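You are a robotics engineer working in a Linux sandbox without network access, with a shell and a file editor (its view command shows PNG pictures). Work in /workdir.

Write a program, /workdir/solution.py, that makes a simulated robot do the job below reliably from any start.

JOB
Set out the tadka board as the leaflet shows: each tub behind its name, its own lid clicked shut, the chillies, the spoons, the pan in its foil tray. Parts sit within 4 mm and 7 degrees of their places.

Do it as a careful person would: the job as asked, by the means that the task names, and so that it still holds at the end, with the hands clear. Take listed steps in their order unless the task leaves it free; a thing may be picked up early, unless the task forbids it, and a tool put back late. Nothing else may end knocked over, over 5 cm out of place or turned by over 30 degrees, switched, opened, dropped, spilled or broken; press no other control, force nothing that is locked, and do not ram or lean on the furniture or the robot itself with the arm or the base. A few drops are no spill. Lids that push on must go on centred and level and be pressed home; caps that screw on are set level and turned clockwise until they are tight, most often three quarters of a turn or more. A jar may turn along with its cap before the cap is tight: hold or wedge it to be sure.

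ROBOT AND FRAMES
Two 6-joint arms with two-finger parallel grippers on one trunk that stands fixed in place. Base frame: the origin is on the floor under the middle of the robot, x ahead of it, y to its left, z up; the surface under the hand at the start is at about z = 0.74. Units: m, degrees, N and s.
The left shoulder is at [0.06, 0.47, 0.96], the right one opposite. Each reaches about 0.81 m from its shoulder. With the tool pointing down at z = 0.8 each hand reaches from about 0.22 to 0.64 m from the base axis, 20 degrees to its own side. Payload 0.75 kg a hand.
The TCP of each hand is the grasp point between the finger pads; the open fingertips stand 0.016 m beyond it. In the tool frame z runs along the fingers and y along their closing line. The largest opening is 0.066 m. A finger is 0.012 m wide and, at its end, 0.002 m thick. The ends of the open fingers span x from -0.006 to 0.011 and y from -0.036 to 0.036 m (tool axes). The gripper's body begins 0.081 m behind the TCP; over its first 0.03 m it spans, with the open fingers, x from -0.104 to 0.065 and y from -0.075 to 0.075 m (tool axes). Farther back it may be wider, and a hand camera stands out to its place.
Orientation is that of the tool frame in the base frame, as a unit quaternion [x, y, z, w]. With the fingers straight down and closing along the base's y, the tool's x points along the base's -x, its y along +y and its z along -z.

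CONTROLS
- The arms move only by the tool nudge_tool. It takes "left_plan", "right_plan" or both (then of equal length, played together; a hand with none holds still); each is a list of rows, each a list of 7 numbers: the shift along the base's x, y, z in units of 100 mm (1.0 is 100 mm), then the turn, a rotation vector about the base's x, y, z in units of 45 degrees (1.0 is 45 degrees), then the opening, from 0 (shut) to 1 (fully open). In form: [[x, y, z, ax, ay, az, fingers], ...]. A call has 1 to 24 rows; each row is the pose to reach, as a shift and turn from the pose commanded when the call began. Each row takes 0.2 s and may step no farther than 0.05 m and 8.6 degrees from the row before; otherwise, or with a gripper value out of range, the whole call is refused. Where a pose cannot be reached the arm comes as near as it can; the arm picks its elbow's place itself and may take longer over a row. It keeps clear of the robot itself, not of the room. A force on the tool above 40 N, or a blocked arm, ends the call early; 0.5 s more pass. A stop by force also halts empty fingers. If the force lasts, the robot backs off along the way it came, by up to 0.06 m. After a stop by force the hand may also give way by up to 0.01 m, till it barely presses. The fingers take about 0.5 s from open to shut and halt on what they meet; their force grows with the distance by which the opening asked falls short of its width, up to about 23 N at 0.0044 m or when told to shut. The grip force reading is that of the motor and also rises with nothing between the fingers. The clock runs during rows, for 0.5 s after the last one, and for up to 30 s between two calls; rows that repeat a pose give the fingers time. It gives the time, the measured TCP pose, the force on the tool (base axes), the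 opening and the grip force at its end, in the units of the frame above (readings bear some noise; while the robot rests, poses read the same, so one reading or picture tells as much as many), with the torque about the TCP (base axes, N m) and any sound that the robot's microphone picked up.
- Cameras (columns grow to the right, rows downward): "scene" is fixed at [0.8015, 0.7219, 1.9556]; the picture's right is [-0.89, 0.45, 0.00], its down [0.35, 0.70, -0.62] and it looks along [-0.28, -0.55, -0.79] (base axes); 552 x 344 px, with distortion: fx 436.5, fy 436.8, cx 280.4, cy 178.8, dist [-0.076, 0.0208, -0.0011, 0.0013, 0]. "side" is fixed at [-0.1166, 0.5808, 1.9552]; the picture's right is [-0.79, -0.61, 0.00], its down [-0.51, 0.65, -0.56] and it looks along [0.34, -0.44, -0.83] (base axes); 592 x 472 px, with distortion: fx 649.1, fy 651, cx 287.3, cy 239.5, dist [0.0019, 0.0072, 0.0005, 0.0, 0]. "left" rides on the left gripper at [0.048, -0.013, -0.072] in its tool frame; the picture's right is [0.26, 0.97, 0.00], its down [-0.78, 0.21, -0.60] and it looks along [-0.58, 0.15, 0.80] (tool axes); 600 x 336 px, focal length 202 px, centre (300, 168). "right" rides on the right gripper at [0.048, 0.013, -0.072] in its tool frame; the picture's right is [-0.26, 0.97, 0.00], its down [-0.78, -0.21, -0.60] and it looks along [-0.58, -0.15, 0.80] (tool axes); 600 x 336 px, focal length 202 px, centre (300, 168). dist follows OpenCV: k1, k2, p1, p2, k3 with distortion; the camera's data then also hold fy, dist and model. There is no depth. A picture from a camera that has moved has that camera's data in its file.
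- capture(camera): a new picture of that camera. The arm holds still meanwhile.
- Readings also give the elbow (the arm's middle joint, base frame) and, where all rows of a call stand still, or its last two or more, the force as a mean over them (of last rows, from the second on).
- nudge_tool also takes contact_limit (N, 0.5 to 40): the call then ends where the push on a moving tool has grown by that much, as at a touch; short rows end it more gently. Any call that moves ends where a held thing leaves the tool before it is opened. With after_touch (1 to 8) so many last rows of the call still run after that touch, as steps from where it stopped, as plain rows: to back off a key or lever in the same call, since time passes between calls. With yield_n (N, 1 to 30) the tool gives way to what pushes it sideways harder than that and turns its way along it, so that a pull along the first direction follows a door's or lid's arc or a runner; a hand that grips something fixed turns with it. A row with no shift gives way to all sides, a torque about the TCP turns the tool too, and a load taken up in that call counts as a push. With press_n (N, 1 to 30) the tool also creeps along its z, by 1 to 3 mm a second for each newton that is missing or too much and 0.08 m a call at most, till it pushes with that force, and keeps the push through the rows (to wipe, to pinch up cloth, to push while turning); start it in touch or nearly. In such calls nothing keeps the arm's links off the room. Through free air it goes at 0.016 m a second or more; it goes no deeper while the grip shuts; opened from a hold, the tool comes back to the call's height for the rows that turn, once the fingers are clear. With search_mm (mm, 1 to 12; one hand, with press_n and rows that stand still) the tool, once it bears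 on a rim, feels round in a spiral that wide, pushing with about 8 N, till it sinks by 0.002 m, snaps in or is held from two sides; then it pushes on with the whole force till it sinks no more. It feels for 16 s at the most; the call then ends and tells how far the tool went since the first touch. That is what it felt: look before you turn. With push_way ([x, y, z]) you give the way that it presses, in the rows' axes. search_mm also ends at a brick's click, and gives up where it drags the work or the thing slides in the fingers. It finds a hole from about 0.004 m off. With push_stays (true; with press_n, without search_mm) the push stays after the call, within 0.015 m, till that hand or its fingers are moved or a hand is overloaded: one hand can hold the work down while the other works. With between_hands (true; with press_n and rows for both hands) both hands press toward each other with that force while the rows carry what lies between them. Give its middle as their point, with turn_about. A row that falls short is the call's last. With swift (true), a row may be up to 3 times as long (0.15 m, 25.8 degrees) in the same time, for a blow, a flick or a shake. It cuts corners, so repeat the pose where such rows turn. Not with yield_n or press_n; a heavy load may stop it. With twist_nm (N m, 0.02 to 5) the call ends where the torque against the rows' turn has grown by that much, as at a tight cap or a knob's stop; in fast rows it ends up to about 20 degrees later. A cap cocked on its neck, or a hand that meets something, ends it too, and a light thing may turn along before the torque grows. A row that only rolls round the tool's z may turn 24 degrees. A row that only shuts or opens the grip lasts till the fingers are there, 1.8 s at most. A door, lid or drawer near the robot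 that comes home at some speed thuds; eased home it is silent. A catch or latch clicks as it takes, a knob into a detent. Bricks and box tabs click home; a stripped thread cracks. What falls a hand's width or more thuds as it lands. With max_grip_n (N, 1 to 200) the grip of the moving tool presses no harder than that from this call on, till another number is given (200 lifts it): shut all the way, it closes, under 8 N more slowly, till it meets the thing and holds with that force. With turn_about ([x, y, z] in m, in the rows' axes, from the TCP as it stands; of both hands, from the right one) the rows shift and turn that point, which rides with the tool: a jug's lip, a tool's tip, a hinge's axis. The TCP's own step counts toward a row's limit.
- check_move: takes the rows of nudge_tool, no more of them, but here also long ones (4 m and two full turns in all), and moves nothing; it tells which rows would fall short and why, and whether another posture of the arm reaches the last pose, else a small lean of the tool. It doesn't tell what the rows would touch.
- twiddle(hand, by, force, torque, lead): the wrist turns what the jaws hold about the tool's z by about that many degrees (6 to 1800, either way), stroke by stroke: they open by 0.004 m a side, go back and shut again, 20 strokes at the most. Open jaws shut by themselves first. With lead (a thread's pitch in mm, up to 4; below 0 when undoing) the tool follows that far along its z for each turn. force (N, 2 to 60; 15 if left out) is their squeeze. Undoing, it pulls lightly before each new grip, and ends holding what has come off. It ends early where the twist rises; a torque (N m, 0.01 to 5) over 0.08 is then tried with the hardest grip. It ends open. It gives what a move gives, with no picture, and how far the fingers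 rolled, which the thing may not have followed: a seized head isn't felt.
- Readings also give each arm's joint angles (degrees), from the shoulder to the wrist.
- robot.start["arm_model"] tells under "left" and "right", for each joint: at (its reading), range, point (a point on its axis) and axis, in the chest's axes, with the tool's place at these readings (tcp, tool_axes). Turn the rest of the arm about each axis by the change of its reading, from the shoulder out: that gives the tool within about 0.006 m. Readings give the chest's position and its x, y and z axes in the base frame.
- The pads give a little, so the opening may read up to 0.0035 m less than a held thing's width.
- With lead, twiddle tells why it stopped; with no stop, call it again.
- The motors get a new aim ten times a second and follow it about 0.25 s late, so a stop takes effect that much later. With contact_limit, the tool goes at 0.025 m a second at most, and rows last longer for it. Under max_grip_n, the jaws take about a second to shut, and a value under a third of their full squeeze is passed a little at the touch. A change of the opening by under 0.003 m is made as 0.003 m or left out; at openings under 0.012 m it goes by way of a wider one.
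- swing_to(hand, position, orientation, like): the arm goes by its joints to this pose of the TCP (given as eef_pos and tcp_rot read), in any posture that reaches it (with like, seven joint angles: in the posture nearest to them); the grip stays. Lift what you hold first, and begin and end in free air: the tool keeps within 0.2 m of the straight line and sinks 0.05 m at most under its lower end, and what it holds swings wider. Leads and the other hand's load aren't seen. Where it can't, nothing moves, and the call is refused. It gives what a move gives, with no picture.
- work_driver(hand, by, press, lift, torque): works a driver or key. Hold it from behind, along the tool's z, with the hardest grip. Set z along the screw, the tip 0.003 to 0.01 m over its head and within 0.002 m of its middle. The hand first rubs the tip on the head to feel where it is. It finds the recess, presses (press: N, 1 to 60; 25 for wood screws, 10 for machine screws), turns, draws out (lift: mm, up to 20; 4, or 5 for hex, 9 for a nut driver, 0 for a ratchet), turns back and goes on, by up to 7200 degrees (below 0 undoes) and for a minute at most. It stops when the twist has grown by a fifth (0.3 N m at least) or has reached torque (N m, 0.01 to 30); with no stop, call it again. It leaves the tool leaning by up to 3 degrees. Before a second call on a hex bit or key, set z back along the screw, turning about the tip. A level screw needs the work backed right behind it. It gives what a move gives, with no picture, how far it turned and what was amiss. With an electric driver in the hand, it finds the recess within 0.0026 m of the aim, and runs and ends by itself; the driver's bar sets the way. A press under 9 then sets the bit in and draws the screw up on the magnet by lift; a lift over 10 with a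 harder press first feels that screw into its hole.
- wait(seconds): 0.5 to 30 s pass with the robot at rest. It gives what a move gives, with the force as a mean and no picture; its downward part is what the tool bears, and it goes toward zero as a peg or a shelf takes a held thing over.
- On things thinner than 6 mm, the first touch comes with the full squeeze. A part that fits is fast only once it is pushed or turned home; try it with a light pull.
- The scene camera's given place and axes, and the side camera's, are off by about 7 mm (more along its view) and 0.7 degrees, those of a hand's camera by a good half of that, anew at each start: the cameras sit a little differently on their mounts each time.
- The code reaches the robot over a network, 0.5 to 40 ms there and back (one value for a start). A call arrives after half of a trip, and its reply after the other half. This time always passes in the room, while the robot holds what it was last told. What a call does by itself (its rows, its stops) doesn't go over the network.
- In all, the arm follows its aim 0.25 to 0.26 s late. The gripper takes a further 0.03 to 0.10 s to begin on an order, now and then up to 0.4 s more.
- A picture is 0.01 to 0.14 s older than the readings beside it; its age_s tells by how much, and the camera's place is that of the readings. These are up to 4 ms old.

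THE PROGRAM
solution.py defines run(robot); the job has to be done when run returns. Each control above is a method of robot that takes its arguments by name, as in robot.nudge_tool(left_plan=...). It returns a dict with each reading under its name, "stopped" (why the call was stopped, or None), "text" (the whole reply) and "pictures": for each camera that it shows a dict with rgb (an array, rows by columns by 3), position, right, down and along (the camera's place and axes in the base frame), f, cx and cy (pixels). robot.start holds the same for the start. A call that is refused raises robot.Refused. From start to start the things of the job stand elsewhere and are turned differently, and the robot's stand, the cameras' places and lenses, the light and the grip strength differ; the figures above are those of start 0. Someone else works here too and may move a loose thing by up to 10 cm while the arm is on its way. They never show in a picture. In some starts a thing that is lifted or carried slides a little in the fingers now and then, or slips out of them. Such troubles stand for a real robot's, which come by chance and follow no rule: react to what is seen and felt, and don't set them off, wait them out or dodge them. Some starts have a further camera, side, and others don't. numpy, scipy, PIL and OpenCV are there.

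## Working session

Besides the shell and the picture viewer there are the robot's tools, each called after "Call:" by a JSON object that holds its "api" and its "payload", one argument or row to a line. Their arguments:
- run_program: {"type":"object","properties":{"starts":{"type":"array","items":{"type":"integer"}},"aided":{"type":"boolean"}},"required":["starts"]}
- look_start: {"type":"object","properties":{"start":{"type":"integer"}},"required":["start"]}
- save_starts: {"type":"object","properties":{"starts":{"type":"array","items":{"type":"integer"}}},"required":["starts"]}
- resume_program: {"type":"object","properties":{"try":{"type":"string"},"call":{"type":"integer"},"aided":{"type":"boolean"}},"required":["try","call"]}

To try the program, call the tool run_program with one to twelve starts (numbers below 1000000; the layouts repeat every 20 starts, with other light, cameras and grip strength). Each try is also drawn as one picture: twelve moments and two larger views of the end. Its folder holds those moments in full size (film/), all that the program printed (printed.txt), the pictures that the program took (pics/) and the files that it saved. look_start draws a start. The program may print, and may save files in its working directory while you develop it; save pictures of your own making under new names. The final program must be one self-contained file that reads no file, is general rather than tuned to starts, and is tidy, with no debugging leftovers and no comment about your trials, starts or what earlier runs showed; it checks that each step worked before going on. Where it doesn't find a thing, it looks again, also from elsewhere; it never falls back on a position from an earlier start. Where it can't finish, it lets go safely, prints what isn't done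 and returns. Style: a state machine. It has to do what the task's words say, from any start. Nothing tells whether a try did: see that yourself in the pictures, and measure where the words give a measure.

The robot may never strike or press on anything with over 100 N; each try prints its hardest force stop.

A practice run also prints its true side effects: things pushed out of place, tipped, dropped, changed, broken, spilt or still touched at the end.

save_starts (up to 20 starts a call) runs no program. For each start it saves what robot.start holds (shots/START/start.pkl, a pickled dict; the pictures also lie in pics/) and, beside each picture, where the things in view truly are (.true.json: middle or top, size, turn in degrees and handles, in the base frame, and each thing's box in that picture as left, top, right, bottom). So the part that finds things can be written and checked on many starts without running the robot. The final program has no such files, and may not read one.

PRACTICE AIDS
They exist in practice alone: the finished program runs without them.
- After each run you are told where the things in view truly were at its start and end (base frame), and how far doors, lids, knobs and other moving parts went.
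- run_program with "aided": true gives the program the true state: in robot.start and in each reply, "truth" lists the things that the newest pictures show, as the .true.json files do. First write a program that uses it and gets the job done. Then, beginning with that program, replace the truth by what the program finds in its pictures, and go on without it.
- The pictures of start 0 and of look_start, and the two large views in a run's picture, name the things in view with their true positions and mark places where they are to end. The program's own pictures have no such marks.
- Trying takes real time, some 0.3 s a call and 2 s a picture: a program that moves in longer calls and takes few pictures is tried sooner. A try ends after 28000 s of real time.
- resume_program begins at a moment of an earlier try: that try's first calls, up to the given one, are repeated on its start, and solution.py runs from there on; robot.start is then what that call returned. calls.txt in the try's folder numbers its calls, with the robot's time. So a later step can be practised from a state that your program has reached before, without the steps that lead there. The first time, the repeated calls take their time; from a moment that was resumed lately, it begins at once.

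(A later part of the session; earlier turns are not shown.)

```bash
cd /workdir/dev; ./lg.sh 032; python3 fo7.py 032 | awk 'length>20' | cut -c1-330; python3 fo15.py 032 | tail -20
```

```text
  left head -15->-60 lean 10 off 0mm 45d cpu 1.5
  refit foil tray p3 ok 0.82/290 change r[-0. -0.  0.] s[-1.2  0.4  0.5] 
GRASP foil tray #6 t361
  nip 4.2/0.3 4.5/0.1 4.2/0.1 4.2/0.1 4.8/0.1 3.9/0.0 3.3/0.1 3.0/1.8 2.7/2.6
  w 3.0 g 3.5
  EVENT left stopped in row 1 (left hand): the held thing left the tool; the commanded pose is now the measured one None
  lower [0. 0.] -> 0.8 r[0.3 0.  0.1] s[ 1.4  2.2 -2.7] [2.0, -4.0, -1.8]
  refit foil tray p8 ok 0.76/251 change r[ 4.4 -0.3 -0. ] s[-1.2  0.3  5.4] miss r[ 2.1  4.  45. ] s[-0.3 -1.2  5.4] 
  RESULT 0 1 (array([ 0.3, -0.4,  6. ]), 7) PLAN False
  left head -105->-60 lean 6 off 0mm 90d cpu 3.0
  refit foil tray p11 ok 0.81/258 change r[1.8 0.4 0. ] s[ 0.2 -0.4  0.6] miss r[ 2.4  5.9 44.9] s[ 0.1 -1.   6. ] 
GRASP foil tray #57 t433
  nip 4.2/0.1 4.5/0.2 3.0/0.6 2.7/1.8 3.0/1.9 3.0/1.9 3.6/1.1 3.0/2.0 2.7/2.0 2.7/3.5
  EVENT left stopped in row 3 (left hand): the held thing left the tool; the commanded pose is now the measured one None
  !! Slip stopped in row 3 (left hand): the held thing left the tool; the commanded pose is now the measured one
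RECOVER foil tray #80 t460
  lower [0. 0.] -> 3.5 r[0.4 0.  0.3] s[ 2.   2.1 -0. ] [3.4, -4.6, -3.1]
  refit foil tray p16 ok 0.84/258 change r[0.2 0.4 0. ] s[0.1 0.6 0.7] miss r[ 2.1  6.3 44.9] s[-0.4 -0.9  6.7] 
  RESULT 1 -45 (array([-0. , -0.3,  6. ]), 7) PLAN False
  left head -194->-60 lean 14 off 0mm 180d cpu 3.2
  refit foil tray p19 ok 0.85/260 change r[-0.2 -0.5 -0. ] s[-0.  -0.2 -0.5] miss r[ 2.5  6.  44.9] s[-0.2 -0.9  6.2] 
GRASP foil tray #111 t509
  nip 3.6/0.1 3.0/0.7 2.7/3.7
  w 2.7 g 2.5
  lower [0. 0.] -> 3.4 r[-0.1 -0.2 -0. ] s[ 1.6 -0.3 -0.1] [1.6, -6.8, -2.2]
  refit foil tray p24 ok 0.85/292 change r[-6.5 -0.  -0. ] s[-1.8 -4.7  7. ] miss r[-10.2   0.1 179.7] s[ 4.7 -1.9  7. ] 
  RESULT 2 1 (array([ 1.2, -1.5,  6. ]), 7) PLAN False
  left head 76->-60 lean 4 off 0mm 45d cpu 3.5
  refit foil tray p27 ok 0.86/288 change r[-0.  -0.3  0. ] s[ 0.4 -0.2 -0.2] miss r[-10.2  -0.4 179.7] s[ 4.9 -1.5  6.9] 
GRASP foil tray #153 t576
  nip 4.5/0.2 4.5/0.1 4.5/0.0 3.3/0.8 3.0/1.2 2.7/2.8
  EVENT left stopped in row 1 (left hand): the held thing left the tool; the commanded pose is now the measured one None
  !! Slip stopped in row 1 (left hand): the held thing left the tool; the commanded pose is now the measured one
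RECOVER foil tray #168 t593
  EVENT left stopped in row 5 (left hand): the held thing left the tool; the commanded pose is now the measured one None
  EVENT left stopped in row 6 (left hand): the held thing left the tool; the commanded pose is now the measured one None
  lower [0. 0.] -> 2.4 r[0.1 0.4 0.2] s[-3.1 -1.1 -1.1] [0.2, 1.2, -0.4]
  refit foil tray p32 ok 0.85/289 change r[-0.3 -1.5  0. ] s[ 1.5 -0.3 -0. ] miss r[-10.7  -2.8 179.6] s[5.2 0.  6.8] 
  RESULT 3 126 (array([ 2.2, -0.3,  6. ]), 7) PLAN False
  left head -14->-60 lean 15 off 0mm 135d cpu 3.3
  refit foil tray p35 ok 0.84/293 change r[ 0.  -0.1  0. ] s[ 0.  -0.2  0. ] miss r[-10.7  -3.  179.5] s[5.3 0.1 6.9] 
GRASP foil tray #205 t646
  nip 3.9/0.4 3.6/0.2 3.3/2.4 3.0/1.9 2.7/2.1 2.7/1.2 3.3/0.5 2.7/0.6 2.7/2.7
  w 2.7 g 3.1
  EVENT left stopped in row 6 (left hand): the held thing left the tool; the commanded pose is now the measured one None
  EVENT left stopped in row 2 (left hand): the held thing left the tool; the commanded pose is now the measured one None
  EVENT left stopped in row 1 (left hand): the held thing left the tool; the commanded pose is now the measured one None
  EVENT left stopped in row 2 (left hand): the held thing left the tool; the commanded pose is now the measured one None
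  lower [0. 0.] -> 2.2 r[ 0.3 -0.2 -0.6] s[ 0.2  2.6 -1.3] [-2.9, 2.6, 1.1]
  refit foil tray p40 ok 0.69/251 0.69/251 0.83/254 0.65/184 0.59/187 0.52/290 0.64/254 0.74/272 change r[ 6.3  0.1 -0. ] s[-0.6 -0.3  5.8] miss r[  7.3   3.2 1
  RESULT 4 1 (array([-0.2, -1. ,  6. ]), 7) PLAN False
  left head -105->-60 lean 4 off 0mm 180d cpu 2.8
  refit foil tray p43 ok 0.87/258 change r[0.2 0.4 0. ] s[-0.5  0.9  0.9] miss r[  7.4   3.7 134.8] s[-0.6 -1.1  6.6] 
GRASP foil tray #259 t721
  nip 3.9/0.7 3.6/0.5 2.7/0.9 2.7/3.9
  w 2.7 g 3.5
  lower [0. 0.] -> 4.9 r[ 0.  -0.5  0.4] s[ 1.6 -1.   1.4] [1.0, -5.4, -2.5]
  refit foil tray p48 ok 0.89/254 change r[ 0.   3.6 -0. ] s[-2.3 -1.6  7.9] miss r[  0.    5.7 179.9] s[ 1.6 -2.3  7.9] 
  RESULT 5 1 (array([ 0. , -2.1,  7. ]), 4) PLAN False
  left head -59->-60 lean 9 off 0mm 180d cpu 3.9
  refit foil tray p51 ok 0.89/256 change r[ 0.2  0.  -0. ] s[-0.2  0.1  0.1] miss r[  -0.3   -5.8 -179.9] s[ 1.5 -2.5  8. ] 
GRASP foil tray #299 t782
  nip 3.9/0.9 3.6/0.8 3.3/0.7 3.0/2.0 2.7/2.5 3.0/1.4 2.7/2.7
  w 2.7 g 3.4
  EVENT left stopped in row 1 (left hand): the held thing left the tool; the commanded pose is now the measured one None
  EVENT left stopped in row 2 (left hand): the held thing left the tool; the commanded pose is now the measured one None
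  EVENT left stopped in row 4 (left hand): the held thing left the tool; the commanded pose is now the measured one None
  lower [0. 0.] -> 0.8 r[ 0.4 -0.1  0.1] s[ 0.   1.5 -2.7] [-0.7, 1.4, -0.5]
  refit foil tray p56 ok 0.77/250 change r[ 3.  -0.7 -0. ] s[0.7 0.6 4.1] miss r[  4.7  -1.2 179.9] s[-0.6  0.7  4.1] 
  RESULT 6 1 (array([ 0.3, -1.1,  6. ]), 7) PLAN False
  left head -105->-60 lean 7 off 0mm 135d cpu 2.9
  refit foil tray p59 ok 0.72/252 change r[1.3 0.6 0. ] s[-2.   0.3  1.6] miss r[  6.7  -0.2 179.9] s[-0.9 -1.3  5.7] 
GRASP foil tray #345 t846
  nip 4.5/0.2 3.9/0.3 3.6/0.9 3.3/1.1 3.0/1.1 3.0/1.7 2.7/2.9
  w 3.0 g 3.5
  EVENT left stopped in row 5 (left hand): the held thing left the tool; the commanded pose is now the measured one None
  lower [0. 0.] -> 2.3 r[ 0.2 -0.2 -0.3] s[ 0.4  1.3 -1.2] [1.5, -3.4, -1.8]
  refit foil tray p64 ok 0.76/249 change r[ 2.4  2.5 -0. ] s[-2.3  1.4  4.4] miss r[  -4.1   -1.7 -134.9] s[-1.4 -2.3  4.4] 
  RESULT 7 2 (array([-1.1, -3.2,  6. ]), 7) PLAN False
  left head -194->-59 lean 13 off 0mm 0d cpu 3.1
  refit foil tray p67 ok 0.89/256 change r[ 3.6  0.5 -0. ] s[-0.1  0.3  2.3] miss r[  -8.6   -0.4 -134.7] s[-1.7 -2.4  6.7] 
GRASP foil tray #393 t918
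  nip 3.3/0.0 3.0/1.5 2.7/2.0 3.3/0.1 3.0/0.0 3.3/0.1 2.7/2.6
  w 2.7 g 3.2
  EVENT left stopped in row 4 (left hand): the held thing left the tool; the commanded pose is now the measured one None
  EVENT left stopped in row 3 (left hand): the held thing left the tool; the commanded pose is now the measured one None
  EVENT left stopped in row 2 (left hand): the held thing left the tool; the commanded pose is now the measured one None
  lower [0. 0.] -> 1.3 r[ 0.1 -0.1  0.1] s[ 1.1  0.5 -2.2] [2.0, -5.4, 0.7]
  refit foil tray p72 ok 0.91/250 change r[ 0.5 -0.7 -0. ] s[-0.4 -1.7  1. ] miss r[ 0.7  0.5 -0. ] s[ 1.7 -0.4  1. ] 
  RESULT 8 2 (array([ 0.9, -0. ,  1. ]), 1) CHOOSE True
  left head -104->-59 lean 9 off 0mm 45d cpu 4.5
  refit foil tray p75 ok 0.90/253 change r[-0.2  0.1 -0. ] s[-0.   0.2 -0.2] miss r[0.6 0.3 0. ] s[ 1.6 -0.5  0.7] 
GRASP foil tray #441 t989
  EVENT left stopped in row 2 (left hand): the held thing left the tool; the commanded pose is now the measured one None
  !! Slip stopped in row 2 (left hand): the held thing left the tool; the commanded pose is now the measured one
RECOVER foil tray #451 t1001
  left head -104->-59 lean 10 off 0mm 45d cpu 4.2
  refit foil tray p78 ok 0.69/255 0.67/255 0.56/255 0.69/254 0.74/220 0.66/256 0.56/242 0.57/281 change r[0.8 0.8 0. ] s[-6.3  3.  -3.8] miss r[-0.2  1.1 -0. ] 
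  left head -149->-59 lean 10 off 0mm 90d cpu 2.1
  refit foil tray p81 ok 0.68/250 0.64/250 0.62/231 0.72/251 0.66/205 0.60/251 0.59/252 0.65/174 change r[0.1 0.6 0. ] s[-4.5 -0.3  3.1] miss r[-0.9  1.2 -0. ] 
GRASP foil tray #467 t1033
  EVENT left stopped in row 2 (left hand): the held thing left the tool; the commanded pose is now the measured one None
  !! Slip stopped in row 2 (left hand): the held thing left the tool; the commanded pose is now the measured one
RECOVER foil tray #471 t1040
  left head 31->-59 lean 10 off 0mm 90d cpu 3.9
  loosen 6.1
  refit foil tray p84 ok 0.57/251 0.56/251 0.53/292 0.54/257 0.52/260 0.53/255 0.56/256 0.56/256 change r[1.1 1.  0. ] s[-0.7  5.3  1.4] miss r[-1.9  2.3 -0. ] 
  left head -104->-59 lean 9 off 0mm 45d cpu 2.1
  refit foil tray p87 ok 0.66/251 0.65/251 0.59/251 0.76/249 0.64/223 0.56/254 0.60/245 0.55/275 change r[-0.2  1.7  0. ] s[ 1.2  0.5 -0.1] miss r[-3.6  2.1 -0.
GRASP foil tray #487 t1074
  !! Setback the fingers did not get round it
RECOVER foil tray #489 t1078
  left head -104->-59 lean 10 off 0mm 45d cpu 2.2
  refit foil tray p90 ok 0.70/251 change r[0.5 1.1 0. ] s[ 0.2 -0.  -0.5] miss r[-4.7  2.6 -0.1] s[ -7.1 -10.4   0.8] 
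GRASP foil tray #498 t1093
  nip 5.4/2.2 3.9/1.2 3.9/0.3 3.9/1.0 4.2/1.2 3.3/0.6 3.6/0.8 3.3/1.3 3.0/1.8 3.0/2.3 3.3/0.0 3.6/0.5 2.7/1.8
  w 2.1 g 0.1
  !! Setback it has slipped out
RECOVER foil tray #529 t1126
  LOST foil tray
FIND foil tray #532 t1129
  loosen 11.3
  refit foil tray p93 ok 0.61/288 0.58/287 0.71/248 0.74/278 0.66/279 0.62/283 0.62/284 0.64/281 change r[ 2.5  4.9 -0. ] s[-3.   0.5 -4.4] miss r[-4.8  2.6 -0.
  search foil tray [329.  81. 748.] tilt 5
  missing [] cpu 3
real 929s
25 grasp: (3,-3,12)t11 (0,1,10)t8 (-1,-1,8)t8 (1,1,8)t7 (-1,-2,7)t7 (1,-1,6)t6 (2,-1,6)t6 (2,0,5)t6 (2,-1,6)t6 (2,-1,6)t7o
62 grasp: (2,-1,6)t7o (1,-2,7)t7
64 grasp: (2,-1,6)t7o (1,-3,7)t8
66 grasp: (1,-2,7)t7o (1,-3,8)t8
68 grasp: (0,-3,7)t7o (0,-3,7)t8
72 grasp: (0,-3,7)t8o (-1,-3,7)t8
74 grasp: (0,-3,7)t8o (0,-4,7)t8
76 grasp: (-1,-3,7)t8o (-1,-3,8)t8
78 grasp: (-1,-3,7)t8o (-1,-2,8)t7 (4,-1,18)t9 (-4,7,17)t9 (2,0,17)t8 (-5,7,15)t8 (3,-2,14)t7 (-5,6,13)t8 (3,0,15)t6 (-3,1,11)t8 (-2,0,7)t8o (1,0,6)t7o
115 grasp: (1,0,6)t7 (1,-1,6)t7
117 grasp: (1,-1,6)t7o (0,0,6)t7
119 grasp: (1,0,6)t7o (2,-2,6)t7 (4,-3,14)t9 (2,1,13)t7 (0,-1,10)t5 (4,2,10)t7 (2,-1,8)t6 (5,2,8)t8 (2,-1,5)t6 (4,0,6)t7 (1,-1,5)t5 (3,0,6)t7 (2,-1,5)t6 (3,-2,6)t7o
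156 grasp: (3,-2,6)t7 (2,-1,6)t6
158 grasp: (2,-1,6)t6o (2,-1,6)t6
160 grasp: (2,-1,6)t6o (2,-1,6)t6
162 grasp: (2,-1,6)t6o (2,-1,6)t7
164 grasp: (2,-1,6)t6o (3,-1,6)t7
166 grasp: (2,-1,6)t6o (3,-2,6)t7 (4,-1,6)t7 (3,-6,17)t12 (7,-7,17)t11 (-1,-1,14)t9 (11,-7,15)t10 (0,-1,13)t8 (9,-8,15)t8 (2,-2,7)t6 (9,-6,9)t9 (2,-2,6)t7 (5,-3,8)t8 (4,0,6)t7o
208 grasp: (4,-1,7)t7o (6,-1,7)t8
210 grasp: (5,-1,7)t8o (5,-1,7)t7
212 grasp: (5,-1,7)t7o (5,-1,7)t7
214 grasp: (5,-1,7)t7o (4,0,7)t7
216 grasp: (4,-1,6)t7o (4,0,7)t7
218 grasp: (4,-1,7)t7
220 grasp: (4,-1,7)t7o (4,0,7)t7
222 grasp: (4,0,7)t7o (4,0,6)t7
224 grasp: (4,0,6)t7o (4,0,7)t7 (2,-5,11)t9 (0,0,11)t7 (-1,-1,10)t6 (0,0,8)t5 (-2,-2,7)t7 (1,-1,5)t6 (1,-1,6)t6 (2,-1,5)t6 (2,-1,6)t6 (2,-1,5)t6 (2,-1,6)t6 (2,-1,6)t7o
262 grasp: (2,-1,6)t7 (1,-2,7)t7
264 grasp: (2,-1,6)t7o (1,-2,7)t8
266 grasp: (1,-2,7)t7o (0,-3,8)t8
268 grasp: (1,-2,7)t7o (0,-3,7)t8 (4,-3,16)t9 (1,1,14)t7 (0,-1,12)t5 (3,3,13)t4 (1,-1,9)t4 (1,-1,8)t3 (1,-2,6)t7 (2,0,6)t6 (1,-1,6)t7 (2,0,6)t6 (1,-1,6)t6 (2,-2,7)t4o
302 grasp: (2,-2,7)t4 (2,-2,7)t6
304 grasp: (2,-2,6)t7o (2,-2,7)t6
306 grasp: (2,-2,6)t7o (1,-3,8)t6
308 grasp: (1,-2,7)t7o (2,-3,8)t6
310 grasp: (1,-2,7)t7o (3,-3,8)t6
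312 grasp: (2,-2,6)t7 (2,-2,8)t5
314 grasp: (2,-2,6)t7o (3,-3,8)t5 (4,-3,13)t10 (2,1,13)t8 (0,-1,10)t6 (1,0,10)t6 (1,-1,6)t6 (2,-1,5)t6 (1,-1,6)t6 (2,-1,5)t6 (1,-1,6)t6 (2,0,6)t6 (1,-1,5)t6 (2,-1,6)t7o
348 grasp: (0,-2,7)t7
350 grasp: (0,-2,7)t7o (0,-3,7)t8
352 grasp: (0,-2,7)t8o (-2,-3,8)t8
354 grasp: (-1,-2,8)t8o (-2,-3,8)t8
356 grasp: (-2,-2,8)t8o (-1,-4,8)t8
358 grasp: (-1,-3,7)t8o (-1,-5,8)t8
360 grasp: (-3,-5,8)t8o (-2,-6,8)t9 (1,-7,15)t12 (-1,-2,13)t9 (-3,-4,12)t9 (1,0,12)t8 (-3,-5,9)t7 (2,-1,9)t6 (-2,-5,7)t7 (2,-1,6)t6 (-1,-4,7)t8 (2,-1,6)t7 (0,-3,7)t7 (0,-2,6)t7o
396 grasp: (0,-2,6)t7 (0,-2,7)t7
398 grasp: (0,-2,7)t7o (0,-2,7)t7
400 grasp: (0,-2,7)t7o (0,-2,6)t7
402 grasp: (0,-2,6)t7o (0,-2,6)t7
404 grasp: (0,-2,6)t7o (0,-2,6)t7
408 grasp: (0,-2,6)t7o (0,-2,6)t7 (4,-2,8)t8 (2,0,5)t6 (2,0,5)t5 (2,1,4)t5 (2,0,4)t5 (2,1,4)t4 (2,0,3)t4 (2,1,2)t2 (2,1,1)t1 (2,0,1)t0o (2,0,1)t1o
448 grasp: (2,1,1)t1o (2,1,1)t1
450 grasp: (2,1,1)t2o (1,1,3)t1 (1,1,-1)t0o
470 grasp: (-2,2,8)t8o (1,1,-1)t0 (1,1,-1)t0o (1,1,-2)t0o (1,1,-1)t0o
503 grasp: (1,0,1)t2o (1,0,1)t2
505 grasp: (1,1,-1)t0o (1,0,-1)t0
507 grasp: (1,0,-1)t0o (1,0,-1)t0
509 grasp: (1,0,-1)t0o (1,0,-1)t0
511 grasp: (1,0,-1)t0o (1,0,-1)t0
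513 grasp: (1,0,-1)t0o (1,0,-1)t0
515 grasp: (1,0,-1)t0o (1,0,-1)t0
517 grasp: (1,0,-1)t0o (1,0,-1)t0
519 grasp: (1,0,-1)t0o (1,0,-1)t0
521 grasp: (1,0,-1)t0o (1,0,-1)t0
525 grasp: (1,0,-1)t0o (1,0,-1)t0
527 grasp: (1,0,-1)t0o (1,0,-1)t0 (1,1,-1)t0 (1,1,-1)t0o
[20, 21] R 60.0 e 0.7 dz -0.5 sc 0.44
[22, 23, 24, 25, 26, 27] R 59.0 e 0.7 dz -0.8 sc 0.54
[28] R 61.1 e 0.7 dz 0.2 sc 0.39
[29] R 60.5 e 0.3 dz -0.0 sc 0.38
[30, 31, 32, 33, 34, 35] R 60.5 e 0.7 dz -1.0 sc 0.56
[36] R 56.3 e 0.6 dz 0.2 sc 0.42
[37] R 58.2 e 0.8 dz 0.0 sc 0.48
[38, 39, 40, 41, 42, 43] R 60.2 e 1.0 dz -1.7 sc 0.66
[44, 45] R 60.3 e 1.0 dz -0.3 sc 0.44
[46, 47, 48, 49, 50, 51] R 59.5 e 1.0 dz 0.0 sc 0.75
[52, 53] R 53.6 e 0.5 dz 0.0 sc 0.34
[54, 55, 56, 57, 58, 59] R 60.4 e 1.0 dz -1.7 sc 0.65
[60, 61] R 56.3 e 0.5 dz 0.2 sc 0.39
[62, 63, 64, 65, 66, 67] R 60.0 e 1.0 dz -1.6 sc 0.65
[68, 69] R 58.3 e 0.5 dz 0.0 sc 0.50
[70, 71, 72, 73, 74, 75] R 60.5 e 0.4 dz -0.8 sc 0.85
[76, 77, 78, 79, 80, 81] R 60.3 e 1.3 dz 0.3 sc 0.57
[82, 83, 84, 85, 86, 87] R 60.0 e 1.2 dz -0.1 sc 0.54
[88, 89, 90] R 60.5 e 0.8 dz -0.8 sc 0.58
[91, 92, 93] R 58.0 e 1.8 dz -2.7 sc 0.63
```

```bash
cd /workdir; ls exp dev runs; grep -n "def way_in" -A12 src_v2/26_things.py | tail -30; grep -l "way_in\|dipped" exp/*.py runs/*/solution.py 2>/dev/null; ls runs/032*
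```

```text
dev:
__pycache__
b1.py
ba.pkl
ba_board.py
build.py
e1.py
e2.py
ed.py
err1.pkl
err1.py
err2.py
f1.py
f10.py
f11.py
f2.py
f3.py
f4.py
f5.py
f6.py
f7.py
f8.py
f9.py
fo1.py
fo10.py
fo11.py
fo12.py
fo13.py
fo14.py
fo15.py
fo16.py
fo2.py
fo3.py
fo4.py
fo5.py
fo6.py
fo7.py
fo8.py
fo9.py
fric.py
fric2.py
g1.py
g2.py
g3.py
grip1.py
grip2.py
grip3.py
grip4.py
grip5.py
h1.py
harness.py
k.py
l1.py
l2.py
l3.py
l4.py
l5.py
lg.sh
lib.py
p1.py
p2.py
p3.py
p4.py
p5.py
p6.py
p7.py
p8.py
q1.py
q2.py
recal.py
replay.py
resume.py
rp1.py
sh2.py
sh3.py
sh4.py
sh5.py
shape1.py
st.py
st2.py
sv1.py
trace.py
util.py

exp:
cal1.py
close1.py
common.py
m1.py
m2.py
res.py
stair.py
survey1.py
x1.py
x2.py
x3.py
x4.py

runs:
002_start15
003_start0
004_start0
005_start0
006_start20
006_start44
007_start20
008_start20
009_start20
009_start35
010_start10
010_start13
010_start14
010_start15
010_start17
010_start19
010_start29
010_start6
011_start0
012_start0
013_start40
014_start40
015_start41
016_start41
017_start41
018_start41
019_start41
020_start41
021_start41
022_start41
023_start41
024_start41
025_start41
026_start41
027_start41
028_start41
029_start0
030_start41
031_start41
032_start41
exp/x2.py
runs/016_start41/solution.py
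runs/017_start41/solution.py
runs/018_start41/solution.py
runs/019_start41/solution.py
runs/020_start41/solution.py
runs/021_start41/solution.py
runs/022_start41/solution.py
runs/023_start41/solution.py
runs/024_start41/solution.py
runs/025_start41/solution.py
runs/026_start41/solution.py
runs/027_start41/solution.py
runs/028_start41/solution.py
runs/030_start41/solution.py
runs/031_start41/solution.py
runs/032_start41/solution.py
calls.txt
film
film.png
log.pkl
log.txt
pics
printed.txt
rec.pkl
snap.pkl
solution.py
```

```bash
cd /workdir; for r in 016 017 018 019 020 021 022 023 024 025 026; do echo "== $r"; awk '/^class Foil/,/^class Pan/' runs/${r}_*/solution.py | awk '/def way_in/,/def (shape|sits)/' | grep -v "def shape\|def sits\|^$" | md5sum | cut -c1-6; grep RESULT runs/${r}_*/log.txt | cut -c1-70 | tr '\n' ';' | cut -c1-600; echo; done; for r in 016 018 020; do awk '/^class Foil/,/^class Pan/' runs/${r}_*/solution.py | awk '/def way_in/,/def (shape|sits)/' | head -14; done
```

```text
== 016
af6c13

== 017
af6c13
  RESULT (0, 0, 1) p8 (array([-0.6, -0.8,  5. ]), 5) 0.76/229 r[4.4 2.;  RESULT (2.5, 0, 1) p17 (array([-3.6, -5. ,  5. ]), 5) 0.75/224 r[4.4;

== 018
43fc56

== 019
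43fc56
  RESULT (0, 0) (array([0.3, 0.1, 6. ]), 7) PLAN False;  RESULT (2.5, 0) (array([-13.7,  -1.6,  10. ]), 11) PLAN False;  RESULT (0, 2.5) (array([1.3, 8.2, 9. ]), 10) PLAN False;  RESULT (-2.5, 0) (array([ 0.2, -0.9,  6. ]), 7) PLAN False;  RESULT (0, -2.5) (array([-0.7, -2. ,  8. ]), 5) PLAN False;  RESULT (0, 0) (array([ 1.3, -1.1, 10. ]), 2) PLAN False;  RESULT (3, 3) (array([-3.5, -4. ,  7. ]), 7) PLAN False;  RESULT (-3, -3) (array([2.5, 0. , 4. ]), 4) PLAN False;

== 020
38f7a5
  RESULT (0, 0) (array([ 0.3, -0.9,  6. ]), 7) PLAN False;

== 021
38f7a5
  RESULT placed (array([-1.6, -0.9,  5. ]), 5);  RESULT touch (array([-0.6, -0.9,  4. ]), 5) r[-0.1 -0.1  0.1] s[ 0.4;  RESULT push 2 (array([-0.6, -0.9,  3. ]), 4) r[-0.  -0.1 -0.1] s[ 0.;  RESULT push 4 (array([-0.6, -0.9,  3. ]), 4) r[ 0.  -0.  -0.2] s[ 0.;  RESULT wiggle 4 (array([-0.6, -0.9,  3. ]), 4) r[ 0.4  0.1 -0.3] s[-;  RESULT push 6 (array([-0.6, -0.9,  3. ]), 4) r[ 0.3 -0.1 -0.4] s[-1.;  RESULT push 8 (array([-1.6, -0.9,  3. ]), 4) r[ 0.3 -0.1 -0.4] s[-1.;  RESULT wiggle 8 (array([-1.6, -0.9,  3. ]), 4) r[ 0.3  0.1 -0.8] s[-;  RESULT push 11 (array([-1.6, -0.9,  3. ]), 4) r[ 0.3  

== 022
38f7a5
  RESULT placed (array([-0.5,  0.1,  7. ]), 7);  RESULT touch (array([-1.5, -0.9,  5. ]), 5) r[-0.  -0.1  0.1] s[0.2 ;  RESULT push 2 (array([-1.5, -0.9,  4. ]), 5) r[ 0.  -0.4  0.1] s[0.5;  RESULT push 4 (array([-1.5, -0.9,  4. ]), 5) r[ 0.2 -0.4 -0.1] s[0.6;  RESULT push 6 (array([-1.5, -0.9,  4. ]), 5) r[ 0.3 -0.5 -0.3] s[0.9;  RESULT wiggle 6 (array([-1.5, -0.9,  3. ]), 5) r[ 0.7 -0.3 -0.9] s[-;  RESULT push 9 (array([-1.5, -0.9,  3. ]), 6) r[ 0.5 -0.3 -0.9] s[-2.;  RESULT off (array([-1.5, -0.9,  4. ]), 5) r[0.2 0.1 0.2] s[ 7.2  0.1;

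== 023
38f7a5

== 024
38f7a5
  RESULT placed (array([0.5, 0.1, 7. ]), 7);  RESULT 120 touch (array([ 1.5, -1. ,  8. ]), 8) z 1.8 8.9;  RESULT 120 push (array([ 1.5, -1. ,  8. ]), 9) z 1.6 15.1;  RESULT 210 touch (array([ 1.5, -1. ,  6. ]), 7) z 2.7 9.5;  RESULT 210 push (array([ 1.5, -1. ,  6. ]), 7) z 2.6 11.4;  RESULT 300 touch (array([ 0.5, -1. ,  5. ]), 5) z 4.4 7.5;  RESULT 300 push (array([ 0.5, -1. ,  6. ]), 6) z 1.2 8.9;  RESULT placed (array([0.5, 0.1, 5. ]), 6);  RESULT 120 touch (array([ 0.7, -0. ,  5. ]), 6) z 3.5 1.6;  RESULT 120 push (array([-0.3,  1. ,  6. ]), 7) z 1.1 10.4;  RESULT 210 touch (array([ 0.7, 

== 025
6a8ca2
  RESULT 0 (array([-0.3, -0.7,  1. ]), 1) CHOOSE True;  RESULT 1 (array([0.2, 0.1, 0. ]), 1) CHOOSE True;  RESULT 2 (array([-2. , -1.7,  3. ]), 3) PLAN False;  RESULT 3 (array([ 0.3,  1.4, -1. ]), 0) CHOOSE True;  RESULT 4 (array([0.8, 1.5, 0. ]), 0) CHOOSE True;  RESULT 5 (array([-1. , -1.5, -1. ]), 0) CHOOSE True;  RESULT 6 (array([-0.4, -1.9,  0. ]), 0) CHOOSE True;  RESULT 7 (array([-1.9, -1.2,  0. ]), 0) CHOOSE True;  RESULT 8 (array([2.1, 0.7, 0. ]), 0) PLAN False;  RESULT 9 (array([3.4, 2.7, 0. ]), 0) PLAN False;  RESULT 10 (array([ 4.5, -8. ,  0. ]), 0) CHOOSE True;  RESULT 11 (array([

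== 026
6a8ca2

    def way_in(self, grip):
        """Its far edge goes in first and is pushed against the wall, which centres it."""
        away = -unit(grip * (1, 1, 0))
        stages = ((12, -5, 20), (12, -5, 5), (11, 2, 3), (5, 3, 0), (0, 3, -2))
        return [twisted(np.eye(4), np.r_[np.cross(UP, away) * tilt * DEG, (away * shift + UP * height) * MM], 0.06 * away)
                for tilt, shift, height in stages]

    def shape(self, eye):
    def way_in(self, grip):
        """Its far edge goes in first and is pushed against the wall, which centres it."""
        away = -unit(grip * (1, 1, 0))
        stages = ((13, -4, 20), (13, -4, 9), (12, 1, 0), (6, 2, -1), (0, 1, -2))
        return [twisted(np.eye(4), np.r_[np.cross(UP, away) * tilt * DEG, (away * shift + UP * height) * MM], 0.06 * away)
                for tilt, shift, height in stages]

    def sits(self, board, strict):
    def way_in(self, grip):
        """Its far edge goes in first and is pushed against the wall, which centres it."""
        away = -unit(grip * (1, 1, 0))
        across = np.cross(UP, away)
        return [(twisted(np.eye(4), np.r_[across * tilt * DEG, (away * shift + UP * height) * MM], 0.06 * away),
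                 force * away) for tilt, shift, height, force in self.STAGES]

    def sits(self, board, strict):
```

```bash
cd /workdir/dev; cat > q1.py <<'E'
from util import *
import sys
run=os.path.basename(glob.glob(f'../runs/{sys.argv[1]}*')[0]); R,L,F=rec(run); B=None
for k,(n,a,r) in enumerate(L):
    B=truth_of(r,'board') or B; t=truth_of(r,'foil')
    if int(sys.argv[2])<=k<=int(sys.argv[3]) and n=='nudge_tool':
        h='left' if 'left_plan' in a else 'right'
        c=None if not t else (apply(inverse(board_truth([B])),t['centre'])/MM-[-73,-60,0]).round(0)
        print(k,len(a[h+'_plan']),'ask',round(a[h+'_plan'][-1][6]*66,1),a.get('max_grip_n',''),'w',r[h+'_gripper_width'],r[h+'_grip_force'],r[h+'_eef_pos'],r[h+'_contact_force'],c,t and t['tilt'],t and t['size'],(r['stopped'] or '')[:20])
E
python3 q1.py 032 441 453;python3 q1.py 032 467 472
```

```text
442 1 ask 24.0  w 0.024 0.1 [0.2892, 0.0963, 0.8342] [-1.6, 2.9, 0.8] [2. 0. 1.] 1 [0.122, 0.122, 0.027] 
443 6 ask 24.0  w 0.024 0.1 [0.2902, 0.0883, 0.7874] [-3.5, 3.3, 0.9] [2. 0. 1.] 1 [0.122, 0.122, 0.027] 
444 1 ask 24.0  w 0.024 0.0 [0.2905, 0.0874, 0.7879] [2.6, -3.4, -2.0] [2. 0. 1.] 1 [0.122, 0.122, 0.027] 
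445 1 ask 24.0  w 0.024 0.1 [0.2885, 0.0903, 0.7863] [2.2, -2.8, -0.7] [2. 0. 1.] 1 [0.122, 0.122, 0.027] 
446 1 ask 8.0 200 w 0.0081 0.2 [0.2883, 0.0902, 0.7864] [1.7, -2.6, -0.7] [2. 0. 1.] 1 [0.122, 0.122, 0.027] 
447 2 ask 3.9  w 0.0036 1.2 [0.2905, 0.0913, 0.7863] [1.7, -2.4, -2.7] [2. 1. 1.] 1 [0.122, 0.122, 0.027] 
448 1 ask 9.0 200 w 0.0093 0.1 [0.2901, 0.092, 0.7862] [0.2, -0.4, -0.6] [2. 1. 1.] 1 [0.122, 0.122, 0.027] 
449 2 ask 3.1  w 0.0036 3.1 [0.2905, 0.0907, 0.7866] [2.3, -3.3, 1.1] [2. 1. 1.] 1 [0.122, 0.122, 0.027] 
450 1 ask 10.0 200 w 0.0096 0.1 [0.29, 0.0914, 0.7865] [1.1, -1.9, -2.5] [2. 1. 1.] 2 [0.122, 0.122, 0.027] 
451 2 ask 3.1  w 0.0027 29.8 [0.2906, 0.0911, 0.7868] [1.1, -2.4, -2.2] [1. 1. 3.] 1 [0.122, 0.122, 0.027] stopped in row 2 (le
452 1 ask 3.1  w 0.0024 30.4 [0.291, 0.0912, 0.7869] [0.8, -0.7, -1.3] [1. 1. 3.] 1 [0.122, 0.122, 0.027] 
453 2 ask 12.4  w 0.0126 0.1 [0.2911, 0.0913, 0.7868] [0.4, -0.3, 0.0] [ 1.  1. -1.] 0 [0.122, 0.122, 0.027] 
468 1 ask 24.0  w 0.0237 0.1 [0.3157, 0.1327, 0.8342] [-1.7, 2.2, 0.5] [ 1.  1. -1.] 0 [0.122, 0.122, 0.027] 
469 6 ask 24.0  w 0.0237 0.0 [0.3036, 0.1273, 0.7874] [0.6, -0.7, 0.1] [ 1.  1. -1.] 0 [0.122, 0.122, 0.027] 
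470 1 ask 8.0 200 w 0.0081 2.3 [0.3048, 0.1256, 0.7874] [2.4, -2.7, 2.9] [-2.  2.  8.] 8 [0.122, 0.122, 0.027] 
471 2 ask 3.9  w 0.0042 0.1 [0.3085, 0.1287, 0.7868] [-0.8, -0.2, 1.4] [ 1.  1. -1.] 0 [0.122, 0.122, 0.027] stopped in row 2 (le
472 1 ask 3.9  w 0.0042 0.1 [0.3088, 0.1289, 0.7868] [0.8, -0.1, 0.1] [ 1.  1. -1.] 0 [0.122, 0.122, 0.027] 
```

```bash
cd /workdir/dev; cat > q3.py <<'E'
from util import *
rows=[]
for run in ('027','028','029','030','031','032'):
    f=glob.glob(f'../runs/{run}*/log.pkl')
    if not f: continue
    L=pickle.load(open(f[0],'rb')); last=None; mg=200
    for k,(n,a,r) in enumerate(L):
        if n!='nudge_tool': continue
        h='left' if 'left_plan' in a else 'right'
        mg=a.get('max_grip_n',mg); ask=a[h+'_plan'][-1][6]*66; w=r[h+'_gripper_width']*1000; g=r[h+'_grip_force']
        if last and ask<6 and last[0]>ask+.5: rows.append((run,k,len(a[h+'_plan']),mg,round(last[0],1),round(last[1],1),round(ask,2),round(w,1),g,round(r['time']-last[2],2)))
        last=(ask,w,r['time'])
import collections
d=collections.defaultdict(list)
for r in rows: d[(r[4],r[6])].append(r)
for key in sorted(d):
    print(key,' '.join(f"{r[0][1:]}:{r[5]}>{r[7]}/{r[8]:.0f}"+('' if r[3]==200 else f'm{r[3]:.0f}') for r in d[key]))
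E
python3 q3.py
```

```text
(6.0, 1.2) 27:6.9>1.5/30 27:6.9>1.5/30 27:6.9>1.5/30 27:6.9>1.5/30 27:6.9>1.5/30 27:6.9>1.5/30 27:6.9>1.5/30 27:6.9>1.5/30 27:6.9>1.5/30 27:6.9>1.5/30 27:6.9>1.5/30 27:6.9>1.5/30
(8.0, 0.7) 27:7.8>2.1/7m6 27:7.2>2.1/11m6 27:7.5>2.1/10m6 27:7.8>2.1/7m6 27:7.2>2.1/11m6 27:7.2>2.1/11m6 27:9.0>2.1/7m6 27:9.0>2.1/7m6 27:8.4>2.1/8m6 27:7.2>2.1/10m6 27:7.8>2.1/6m6 27:6.9>1.8/12m6
(8.0, 1.2) 27:7.5>1.8/30 27:7.2>1.8/30 27:7.5>1.5/30 27:7.8>1.5/29 27:7.8>1.5/30 27:7.8>1.5/30 27:7.8>1.5/30 27:7.8>1.5/30 27:7.8>1.5/30 27:7.8>1.5/30 27:7.8>1.5/30 27:7.8>1.5/30
(8.0, 2.5) 32:7.8>3.0/2 32:8.1>2.7/3 32:7.5>2.7/1 32:7.5>3.0/1 32:8.1>3.0/2 32:7.8>3.3/0 32:7.8>3.3/0
(8.0, 3.4) 32:8.4>3.3/1
(8.0, 3.7) 32:7.5>3.9/0
(8.0, 3.9) 31:8.1>4.2/0 31:7.8>3.3/0 31:9.0>3.9/0 31:8.4>3.6/2 32:8.1>4.2/0 32:8.1>4.2/0 32:7.8>3.6/0 32:7.2>4.5/0 32:8.1>3.9/0 32:7.2>3.9/1 32:7.2>3.9/1 32:8.1>4.5/0 32:7.5>3.3/0 32:8.1>3.6/1 32:8.1>4.2/0 32:8.1>5.4/2
(9.0, 2.5) 32:9.6>3.6/1 32:9.6>3.3/0 32:9.9>2.7/3 32:8.1>2.7/3 32:9.0>2.7/3 32:8.7>3.6/0
(9.0, 2.8) 31:8.7>3.6/0 32:8.7>3.0/2 32:8.7>3.6/1
(9.0, 3.1) 31:9.0>4.5/1 32:9.3>3.0/1 32:9.3>3.6/3
(9.0, 3.4) 31:9.6>3.3/0 32:9.6>3.3/0 32:9.6>3.6/0 32:9.6>3.6/0 32:9.6>3.6/1
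(9.0, 3.7) 31:8.4>4.5/0 32:8.4>4.5/0 32:8.4>4.5/0
(9.0, 3.9) 32:9.3>4.5/0 32:8.7>3.9/0 32:9.9>3.9/1
(10.0, 2.5) 32:9.3>3.0/2 32:9.9>2.7/4 32:10.2>2.7/1 32:9.9>2.7/2 32:9.3>2.7/2
(10.0, 2.8) 31:9.3>2.7/0 31:10.5>3.0/1 32:10.2>3.0/2 32:10.5>3.3/1
(10.0, 3.1) 31:10.5>3.6/2 32:9.3>3.3/2 32:9.3>2.7/1 32:10.5>3.3/1 32:9.6>2.7/30
(10.0, 3.4) 32:9.6>3.6/1 32:9.9>3.9/0
(10.0, 3.7) 31:10.5>3.0/1 32:9.0>4.2/0 32:10.5>3.0/1
(10.0, 3.9) 32:9.3>4.5/0
(11.0, 2.5) 31:11.1>2.7/2 31:10.8>2.7/3 31:11.1>3.0/2 32:10.8>2.7/3 32:11.1>2.7/2 32:10.8>2.7/2 32:10.8>2.7/3 32:10.8>2.7/4 32:10.8>3.3/0
(11.0, 2.8) 32:11.1>3.0/2 32:11.1>3.0/2 32:11.1>3.0/2
(11.0, 3.1) 31:11.4>3.6/1 32:10.5>3.3/1
(11.0, 3.4) 32:10.8>3.9/1
(11.0, 3.7) 32:11.1>4.2/0
(11.0, 3.9) 32:11.4>3.3/1
(12.0, 2.5) 31:12.0>2.7/3 32:11.7>3.0/2 32:11.7>2.7/4 32:12.0>2.7/2 32:12.0>2.7/2 32:12.3>3.0/0 32:12.0>3.0/2
(12.0, 2.8) 32:12.3>3.0/1 32:12.3>3.0/1
(12.0, 3.1) 31:12.6>3.3/2
(12.0, 3.4) 32:12.0>4.2/1
(12.0, 3.7) 32:12.3>4.8/0
(24.0, 0.7) 27:24.0>1.8/18m6 27:23.7>2.1/8m6 27:24.0>1.8/16m6 27:23.7>2.1/8m6 27:24.0>2.1/5m6 27:24.3>2.1/8m6 27:24.0>2.4/4m6 27:24.3>2.1/8m6 27:24.0>1.8/16m6 27:23.7>1.5/30m6 27:24.0>1.8/16m6 27:23.7>2.1/8m6
(24.0, 1.2) 27:25.5>2.1/8m6 27:24.0>1.8/15m6 27:23.7>2.1/7m6 27:24.0>2.1/5m6 27:24.3>2.1/8m6 27:24.0>1.8/15m6 27:23.7>1.8/19m6 27:23.7>2.1/8m6 27:24.0>2.1/8m6 27:24.0>2.1/5m6 27:24.3>1.8/15m6 27:23.7>2.1/7m6
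(24.0, 1.5) 27:24.0>1.5/30 27:24.3>2.1/4 27:24.3>1.5/30 27:24.3>2.1/3 27:24.3>1.5/30 27:24.3>2.1/4 27:24.0>1.5/30 27:24.3>2.1/4 27:24.3>1.5/30 27:24.3>2.1/4 27:24.3>1.5/30 27:24.3>2.1/4
(24.0, 1.55) 28:22.8>1.5/30 28:24.6>2.4/4 28:24.3>2.1/5 28:24.3>1.5/31 28:24.6>2.4/3 28:24.3>2.1/5 28:24.3>1.5/30 28:24.6>2.4/4 28:24.3>2.1/5 28:24.3>1.5/30 28:24.6>2.4/4 28:24.3>2.1/5
(24.0, 1.65) 28:24.3>1.5/30 28:24.6>2.4/4 28:24.3>2.7/0 28:23.7>2.4/3 28:24.3>2.4/5 28:24.3>1.5/30 28:24.6>2.4/4 28:24.3>2.7/0 28:23.7>2.4/2 28:24.3>2.1/4 28:24.3>1.5/30 28:24.6>2.4/4 28:23.7>2.1/10m6 28:24.0>2.4/3m6 28:24.3>2.4/3m6 28:24.3>1.5/30m6 28:24.6>1.8/12m6 28:24.0>2.4/3m6 28:24.3>2.4/2m6 28:24.3>3.3/0m6 28:24.3>1.5/30m6 28:24.6>1.8/11m6 28:24.0>2.4/2m6 28:24.3>1.5/30m6
(24.0, 1.9) 28:24.0>1.5/30 28:24.6>2.4/4 28:24.3>2.7/0 28:23.7>2.4/3 28:24.3>2.7/0 28:23.7>2.4/3 28:24.3>2.7/0 28:23.7>2.4/3 28:24.3>3.0/0 28:24.0>2.4/2 28:24.3>3.0/0 28:24.0>2.4/3
(24.0, 3.5) 27:24.0>3.0/0m6 27:24.3>3.6/0m6 27:24.0>2.7/0m6 27:24.0>3.9/0m6 27:24.0>2.7/0m6 27:24.0>3.6/0m6 27:24.0>3.6/0m6 27:24.0>4.5/0m6 27:24.0>3.3/0m6 27:24.0>3.6/0m6 27:24.0>3.9/0m6 27:24.0>2.4/0m6 27:22.8>3.9/0 27:23.7>3.6/0 27:24.0>3.9/0 27:24.3>3.0/0 27:24.3>3.0/0 27:24.3>3.0/0 27:24.3>2.7/0 27:24.3>3.0/0 27:24.3>2.7/0 27:24.3>3.0/0 27:24.3>3.0/0 27:24.3>2.7/0
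```

```bash
cd /workdir/dev; cat > e1.py <<'E'
from ed import sub
import re
s=open('../src/26_things.py').read()
a=s.index('        """It fits tightly: its far edge'); b=s.index('    def sits(self, board, strict):\n        """It can jam')
sub('26_',s[a:b],'''        """It fits tightly: the held edge dips in and is drawn to the wall, with a twist, till the rest follows."""
        near = unit(grip * (1, 1, 0))
        stages = [(self.dipped(near, 6, -5, height), NO_PUSH) for height in (19, 7)]
        for k, (tilt, height) in enumerate(((5, 7), (4, 7), (4, 7), (3, 6), (2, 6), (1, 5), (0, 4), (0, 3.5))):
            side = (-1) ** k * (0 < k < 7)
            stages.append((pose(rotation=rot_z(side * 4 * DEG)) @ self.dipped(near, tilt, 0.5, height),
                           0.8 * near + 0.5 * side * np.cross(UP, near)))
        return stages

''')
sub('30_','''        too_wide = 4.4 * MM
        for attempt in range(24):
            self.set_opening((8 + attempt % 5) * MM, max_grip_n=200)
            self.set_opening(max(2.5 * MM, too_wide - 0.5 * MM), rows=2)
''','''        too_wide = 4.2 * MM
        for attempt in range(24):
            with contextlib.suppress(Slip):
                self.set_opening((12 - attempt % 5) * MM, max_grip_n=200)
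                self.set_opening(max(2.5 * MM, too_wide - 0.8 * MM), rows=2)
''')
sub('30_','max(1.5, 3.2 - 0.12 * attempt) + 3.5','max(1.5, 3.0 - 0.15 * attempt) + 3.5')
sub('60_','''                stuck = state is State.FINISH or self.tries[State.RECOVER] > 60
                state = State.END if stuck and state is State.FINISH else State.FINISH if stuck else State.RECOVER
''','''                state = self.after_setback(state, setback)

    def after_setback(self, state, setback):
        if state is State.FINISH:
            return State.END
        if self.tries[State.RECOVER] > 60:
            return State.FINISH
        only_shifted = isinstance(setback, Slip) and self.held is not None and self.holds()
        return State.CARRY if only_shifted else State.RECOVER
''')
sub('60_','''        self.transfer.origin = inverse(self.scene.board.place) @ part.place
''','''        self.transfer.origin = inverse(self.scene.board.place) @ part.place
''')
E
python3 e1.py; cd ..; cat > exp/x2.py <<'E'
_K=[0]; _OFF=[(0,0),(2,0),(-2,0),(0,2),(0,-2),(1.5,1.5),(-1.5,-1.5)]
def _tr(s):
    for n,k,r in s.robot.log[::-1]:
        for t in r.get('truth') or []:
            if 'foil' in t['name']: return (apply(inverse(s.scene.board.place),t['centre'])[:3]/MM-[-73,-60,0]).round(1),t['tilt']
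_sd=Job.set_down
def _set_down(s):
    arm=s.transfer.arm
    for i in range(2):
        n=np.array(_OFF[_K[0]%7])*MM; _K[0]+=1
        s.see_held(); arm.settle(s.above(n)); s.lower(n); _log('  TRIAL',n/MM,_tr(s))
        with contextlib.suppress(Slip): arm.move(s.above(n),stride=.008,free=False)
    return _sd(s)
Job.set_down=_set_down
_ck=Job.check; _N=[0]
def _check(s):
    r=_ck(s); part=s.part
    t=s.transfer; tl=s.scene.board.place@t.target@t.grasp; o=math.atan2(*(tl[:3,3]-shoulder(t.arm.hand))[1::-1]); _log('  RESULT',_N[0],round(wrap(heading_of(t.arm.hand,tl)-o)/DEG),_tr(s),r.name,part.done)
    _N[0]+=1; s.tries[part]=0; s.tries[part,State.PLAN]=0; part.done=False
    return State.CHOOSE if _N[0]<4 else State.END
Job.check=_check
Job.open_parts=lambda s: [s.scene.foil] if s.tries[State.RECOVER]<8 and s.scene.foil.place is not None else []
Job.inspect=lambda s: State.END
Job.bring_board=lambda s: (s.tries.update({State.BRING_BOARD:9}),State.CHOOSE)[1]

def run(robot,_r=run):
    import builtins; p=builtins.print
    globals()['print']=lambda *a,**k: None
    _r(robot)
E
python3 dev/build.py dev/trace.py exp/res.py exp/x2.py && python3 -c "import solution" && sed -i 's/^    if b is not None and (reply.get(.stopped.) or reply.get(.heard.) not in(None,.snap.)): _log(.  EVENT.,s.hand,reply.get(.stopped.),/    if b is not None and (reply.get("stopped") or reply.get("heard") not in(None,"snap")): _log("  EVENT",s.hand,(reply.get("stopped") or "").replace("; the commanded pose is now the measured one","")[-60:],/' dev/trace.py && sed -i "s/_log('  !!',type(e).__name__,e)/_log('  !!',type(e).__name__,str(e)[:80])/" dev/trace.py && python3 dev/build.py dev/trace.py exp/res.py exp/x2.py && python3 -c "import solution"; grep -n EVENT dev/trace.py
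```

```text
70:    if b is not None and (reply.get("stopped") or reply.get("heard") not in(None,"snap")): _log("  EVENT",s.hand,(reply.get("stopped") or "").replace("; the commanded pose is now the measured one","")[-60:],reply.get('heard'))
```

Call:
{"api": "resume_program", "payload": {
  "try": "015_start41",
  "call": 215,
  "aided": true
}}

```text
start 41: the program ran to its end; ended at 780 s after 336 calls; force stops 0; side effects: none; picture: runs/033_start41/film.png
truly, at the start (base frame, m): tadka board middle [0.483, 0.03, 0.771], turned -87.0 degrees; ghee tub middle [0.607, -0.195, 0.773], turned -90.0 degrees; hing tub middle [0.527, -0.195, 0.773], turned -90.0 degrees; cumin tub middle [0.607, -0.355, 0.773], turned -90.0 degrees; mustard tub middle [0.527, -0.275, 0.773], turned -90.0 degrees; garlic tub middle [0.539, -0.364, 0.773], turned 158.0 degrees; turmeric tub middle [0.596, -0.288, 0.773], turned 118.0 degrees; large ghee spoon middle [0.609, 0.313, 0.818], turned -92.0 degrees; medium cumin spoon middle [0.61, 0.417, 0.811], turned -92.0 degrees; small hing spoon middle [0.606, 0.366, 0.806], turned -92.0 degrees; foil drip tray middle [0.505, 0.426, 0.762], turned -92.0 degrees; black tadka pan middle [0.377, 0.386, 0.77], turned -84.0 degrees; whole chilli middle [0.433, 0.294, 0.755], turned -101.0 degrees; whole chilli middle [0.485, 0.291, 0.755], turned -92.0 degrees; whole chilli middle [0.538, 0.289, 0.755], turned -83.0 degrees; yellow lid middle [0.367, -0.275, 0.755], turned 90.0 degrees
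truly, at the end (base frame, m): tadka board middle [0.405, 0.001, 0.771], turned -89.0 degrees; ghee tub middle [0.607, -0.195, 0.773], turned -90.0 degrees; hing tub middle [0.527, -0.195, 0.773], turned -90.0 degrees; cumin tub middle [0.419, -0.036, 0.776], turned -93.0 degrees; mustard tub middle [0.527, -0.275, 0.773], turned -90.0 degrees; garlic tub middle [0.539, -0.364, 0.773], turned 157.0 degrees; turmeric tub middle [0.613, -0.263, 0.773], turned 119.0 degrees; large ghee spoon middle [0.609, 0.313, 0.818], turned -92.0 degrees; medium cumin spoon middle [0.61, 0.417, 0.811], turned -92.0 degrees; small hing spoon middle [0.605, 0.366, 0.806], turned -92.0 degrees; foil drip tray middle [0.342, 0.072, 0.771], turned -179.0 degrees; black tadka pan middle [0.377, 0.386, 0.77], turned -84.0 degrees; whole chilli middle [0.456, 0.034, 0.774], turned 1.0 degrees; whole chilli middle [0.485, 0.291, 0.755], turned -92.0 degrees; whole chilli middle [0.538, 0.289, 0.755], turned -83.0 degrees; yellow lid middle [0.367, -0.275, 0.755], turned 90.0 degrees
```

```bash
cd /workdir/dev; ./lg.sh 033 | grep -v "refit\|lower"; python3 fo7.py 033 | awk 'length>70' | sed 's/ (\([-0-9]*\),\([-0-9]*\),\([0-9-]*\))t/ \1,\2,\3t/g' | cut -c1-700
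```

```text
15 grasp: 1,2,11t3 2,-1,13t5 3,-1,11t4 2,-2,12t3 3,-3,13t3 2,-4,13t1 3,-4,12t1 2,-4,11t2 3,-4,11t2 -1,0,15t4 2,-6,16t5 2,-8,16t3 2,-6,15t2 3,-5,14t2 2,-4,13t1 3,-4,12t1 3,-2,11t1 3,-2,10t1 0,1,19t4 4,-10,17t3 3,-9,15t1 5,-8,16t1 4,-9,14t0 5,-8,13t1 5,-9,13t0 6,-8,13t0 5,-8,13t1 -2,3,18t4 3,-7,16t3 5,-8,14t1 5,-6,15t1 4,-8,14t0 5,-5,13t1 4,-6,13t0 5,-5,12t2 6,-4,12t3 -1,0,19t4 4,-10,16t3 2,-11,15t1 5,-8,16t1 4,-11,14t0 6,-9,13t0 5,-9,13t0 7,-8,13t0 7,-9,13t0 -2,3,17t3 5,-6,16t2 4,-7,14t1 6,-6,14t1 5,-7,14t1 5,-4,13t1 3,-4,12t1 3,-2,10t1 3,-2,11t0 3,-2,10t1o
134 grasp: 2,-2,6t4o 2,-2,6t5 3,-3,19t5 -2,1,19t7 -2,2,18t7 -3,2,18t7 -3,2,8t9 2,-2,8t8 2,-2,7t8 1,-2,7t8 1,-2,8t8 2,-1,7t7 2,-1,6t7 -1,3,11t8 2,-2,11t9 1,-3,9t9 2,-2,10t10 0,-3,7t8 1,-2,7t8 1,-2,6t7 2,-1,6t6 -1,0,13t8 0,-4,12t8 0,-4,11t8 1,-4,12t11 0,-5,10t10 0,-4,10t10 0,-4,8t9 -1,-3,7t7 0,-3,7t7 0,-2,6t7o
205 grasp: 0,-1,12t5 1,-4,12t6 1,-3,11t6 1,-3,8t8 1,-2,7t7 1,3,14t7 3,-2,13t5 2,-2,11t4 1,-3,11t4 1,-3,9t6 1,-2,7t7 1,-3,7t7 2,-1,6t6 -2,1,14t7 0,-6,14t7 0,-6,12t7 0,-4,10t9 0,-3,7t8 1,-3,7t7 0,-3,7t7 0,-1,6t7o
266 grasp: 1,-1,6t6o 0,-1,7t8 -3,1,11t6 1,-3,11t6 0,-3,9t7 0,-2,8t8 0,-3,7t8 0,-2,6t7 0,-3,7t7 1,-2,6t7 1,-1,5t6 2,3,16t6 4,-1,13t4 2,-2,11t4 2,-2,11t3 1,-2,10t4 1,-2,9t4 1,-2,8t5 2,-1,5t6 1,-1,5t6 -1,3,15t7 1,-5,14t7 1,-4,13t6 3,-4,14t6 0,-4,11t5 0,-4,8t6 0,-3,7t7 1,2,15t8 1,-5,14t8 1,-4,12t7 2,-4,14t9 0,-4,11t7 3,-3,11t10 1,-4,9t7 1,-3,7t5 1,-2,5t6o
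```

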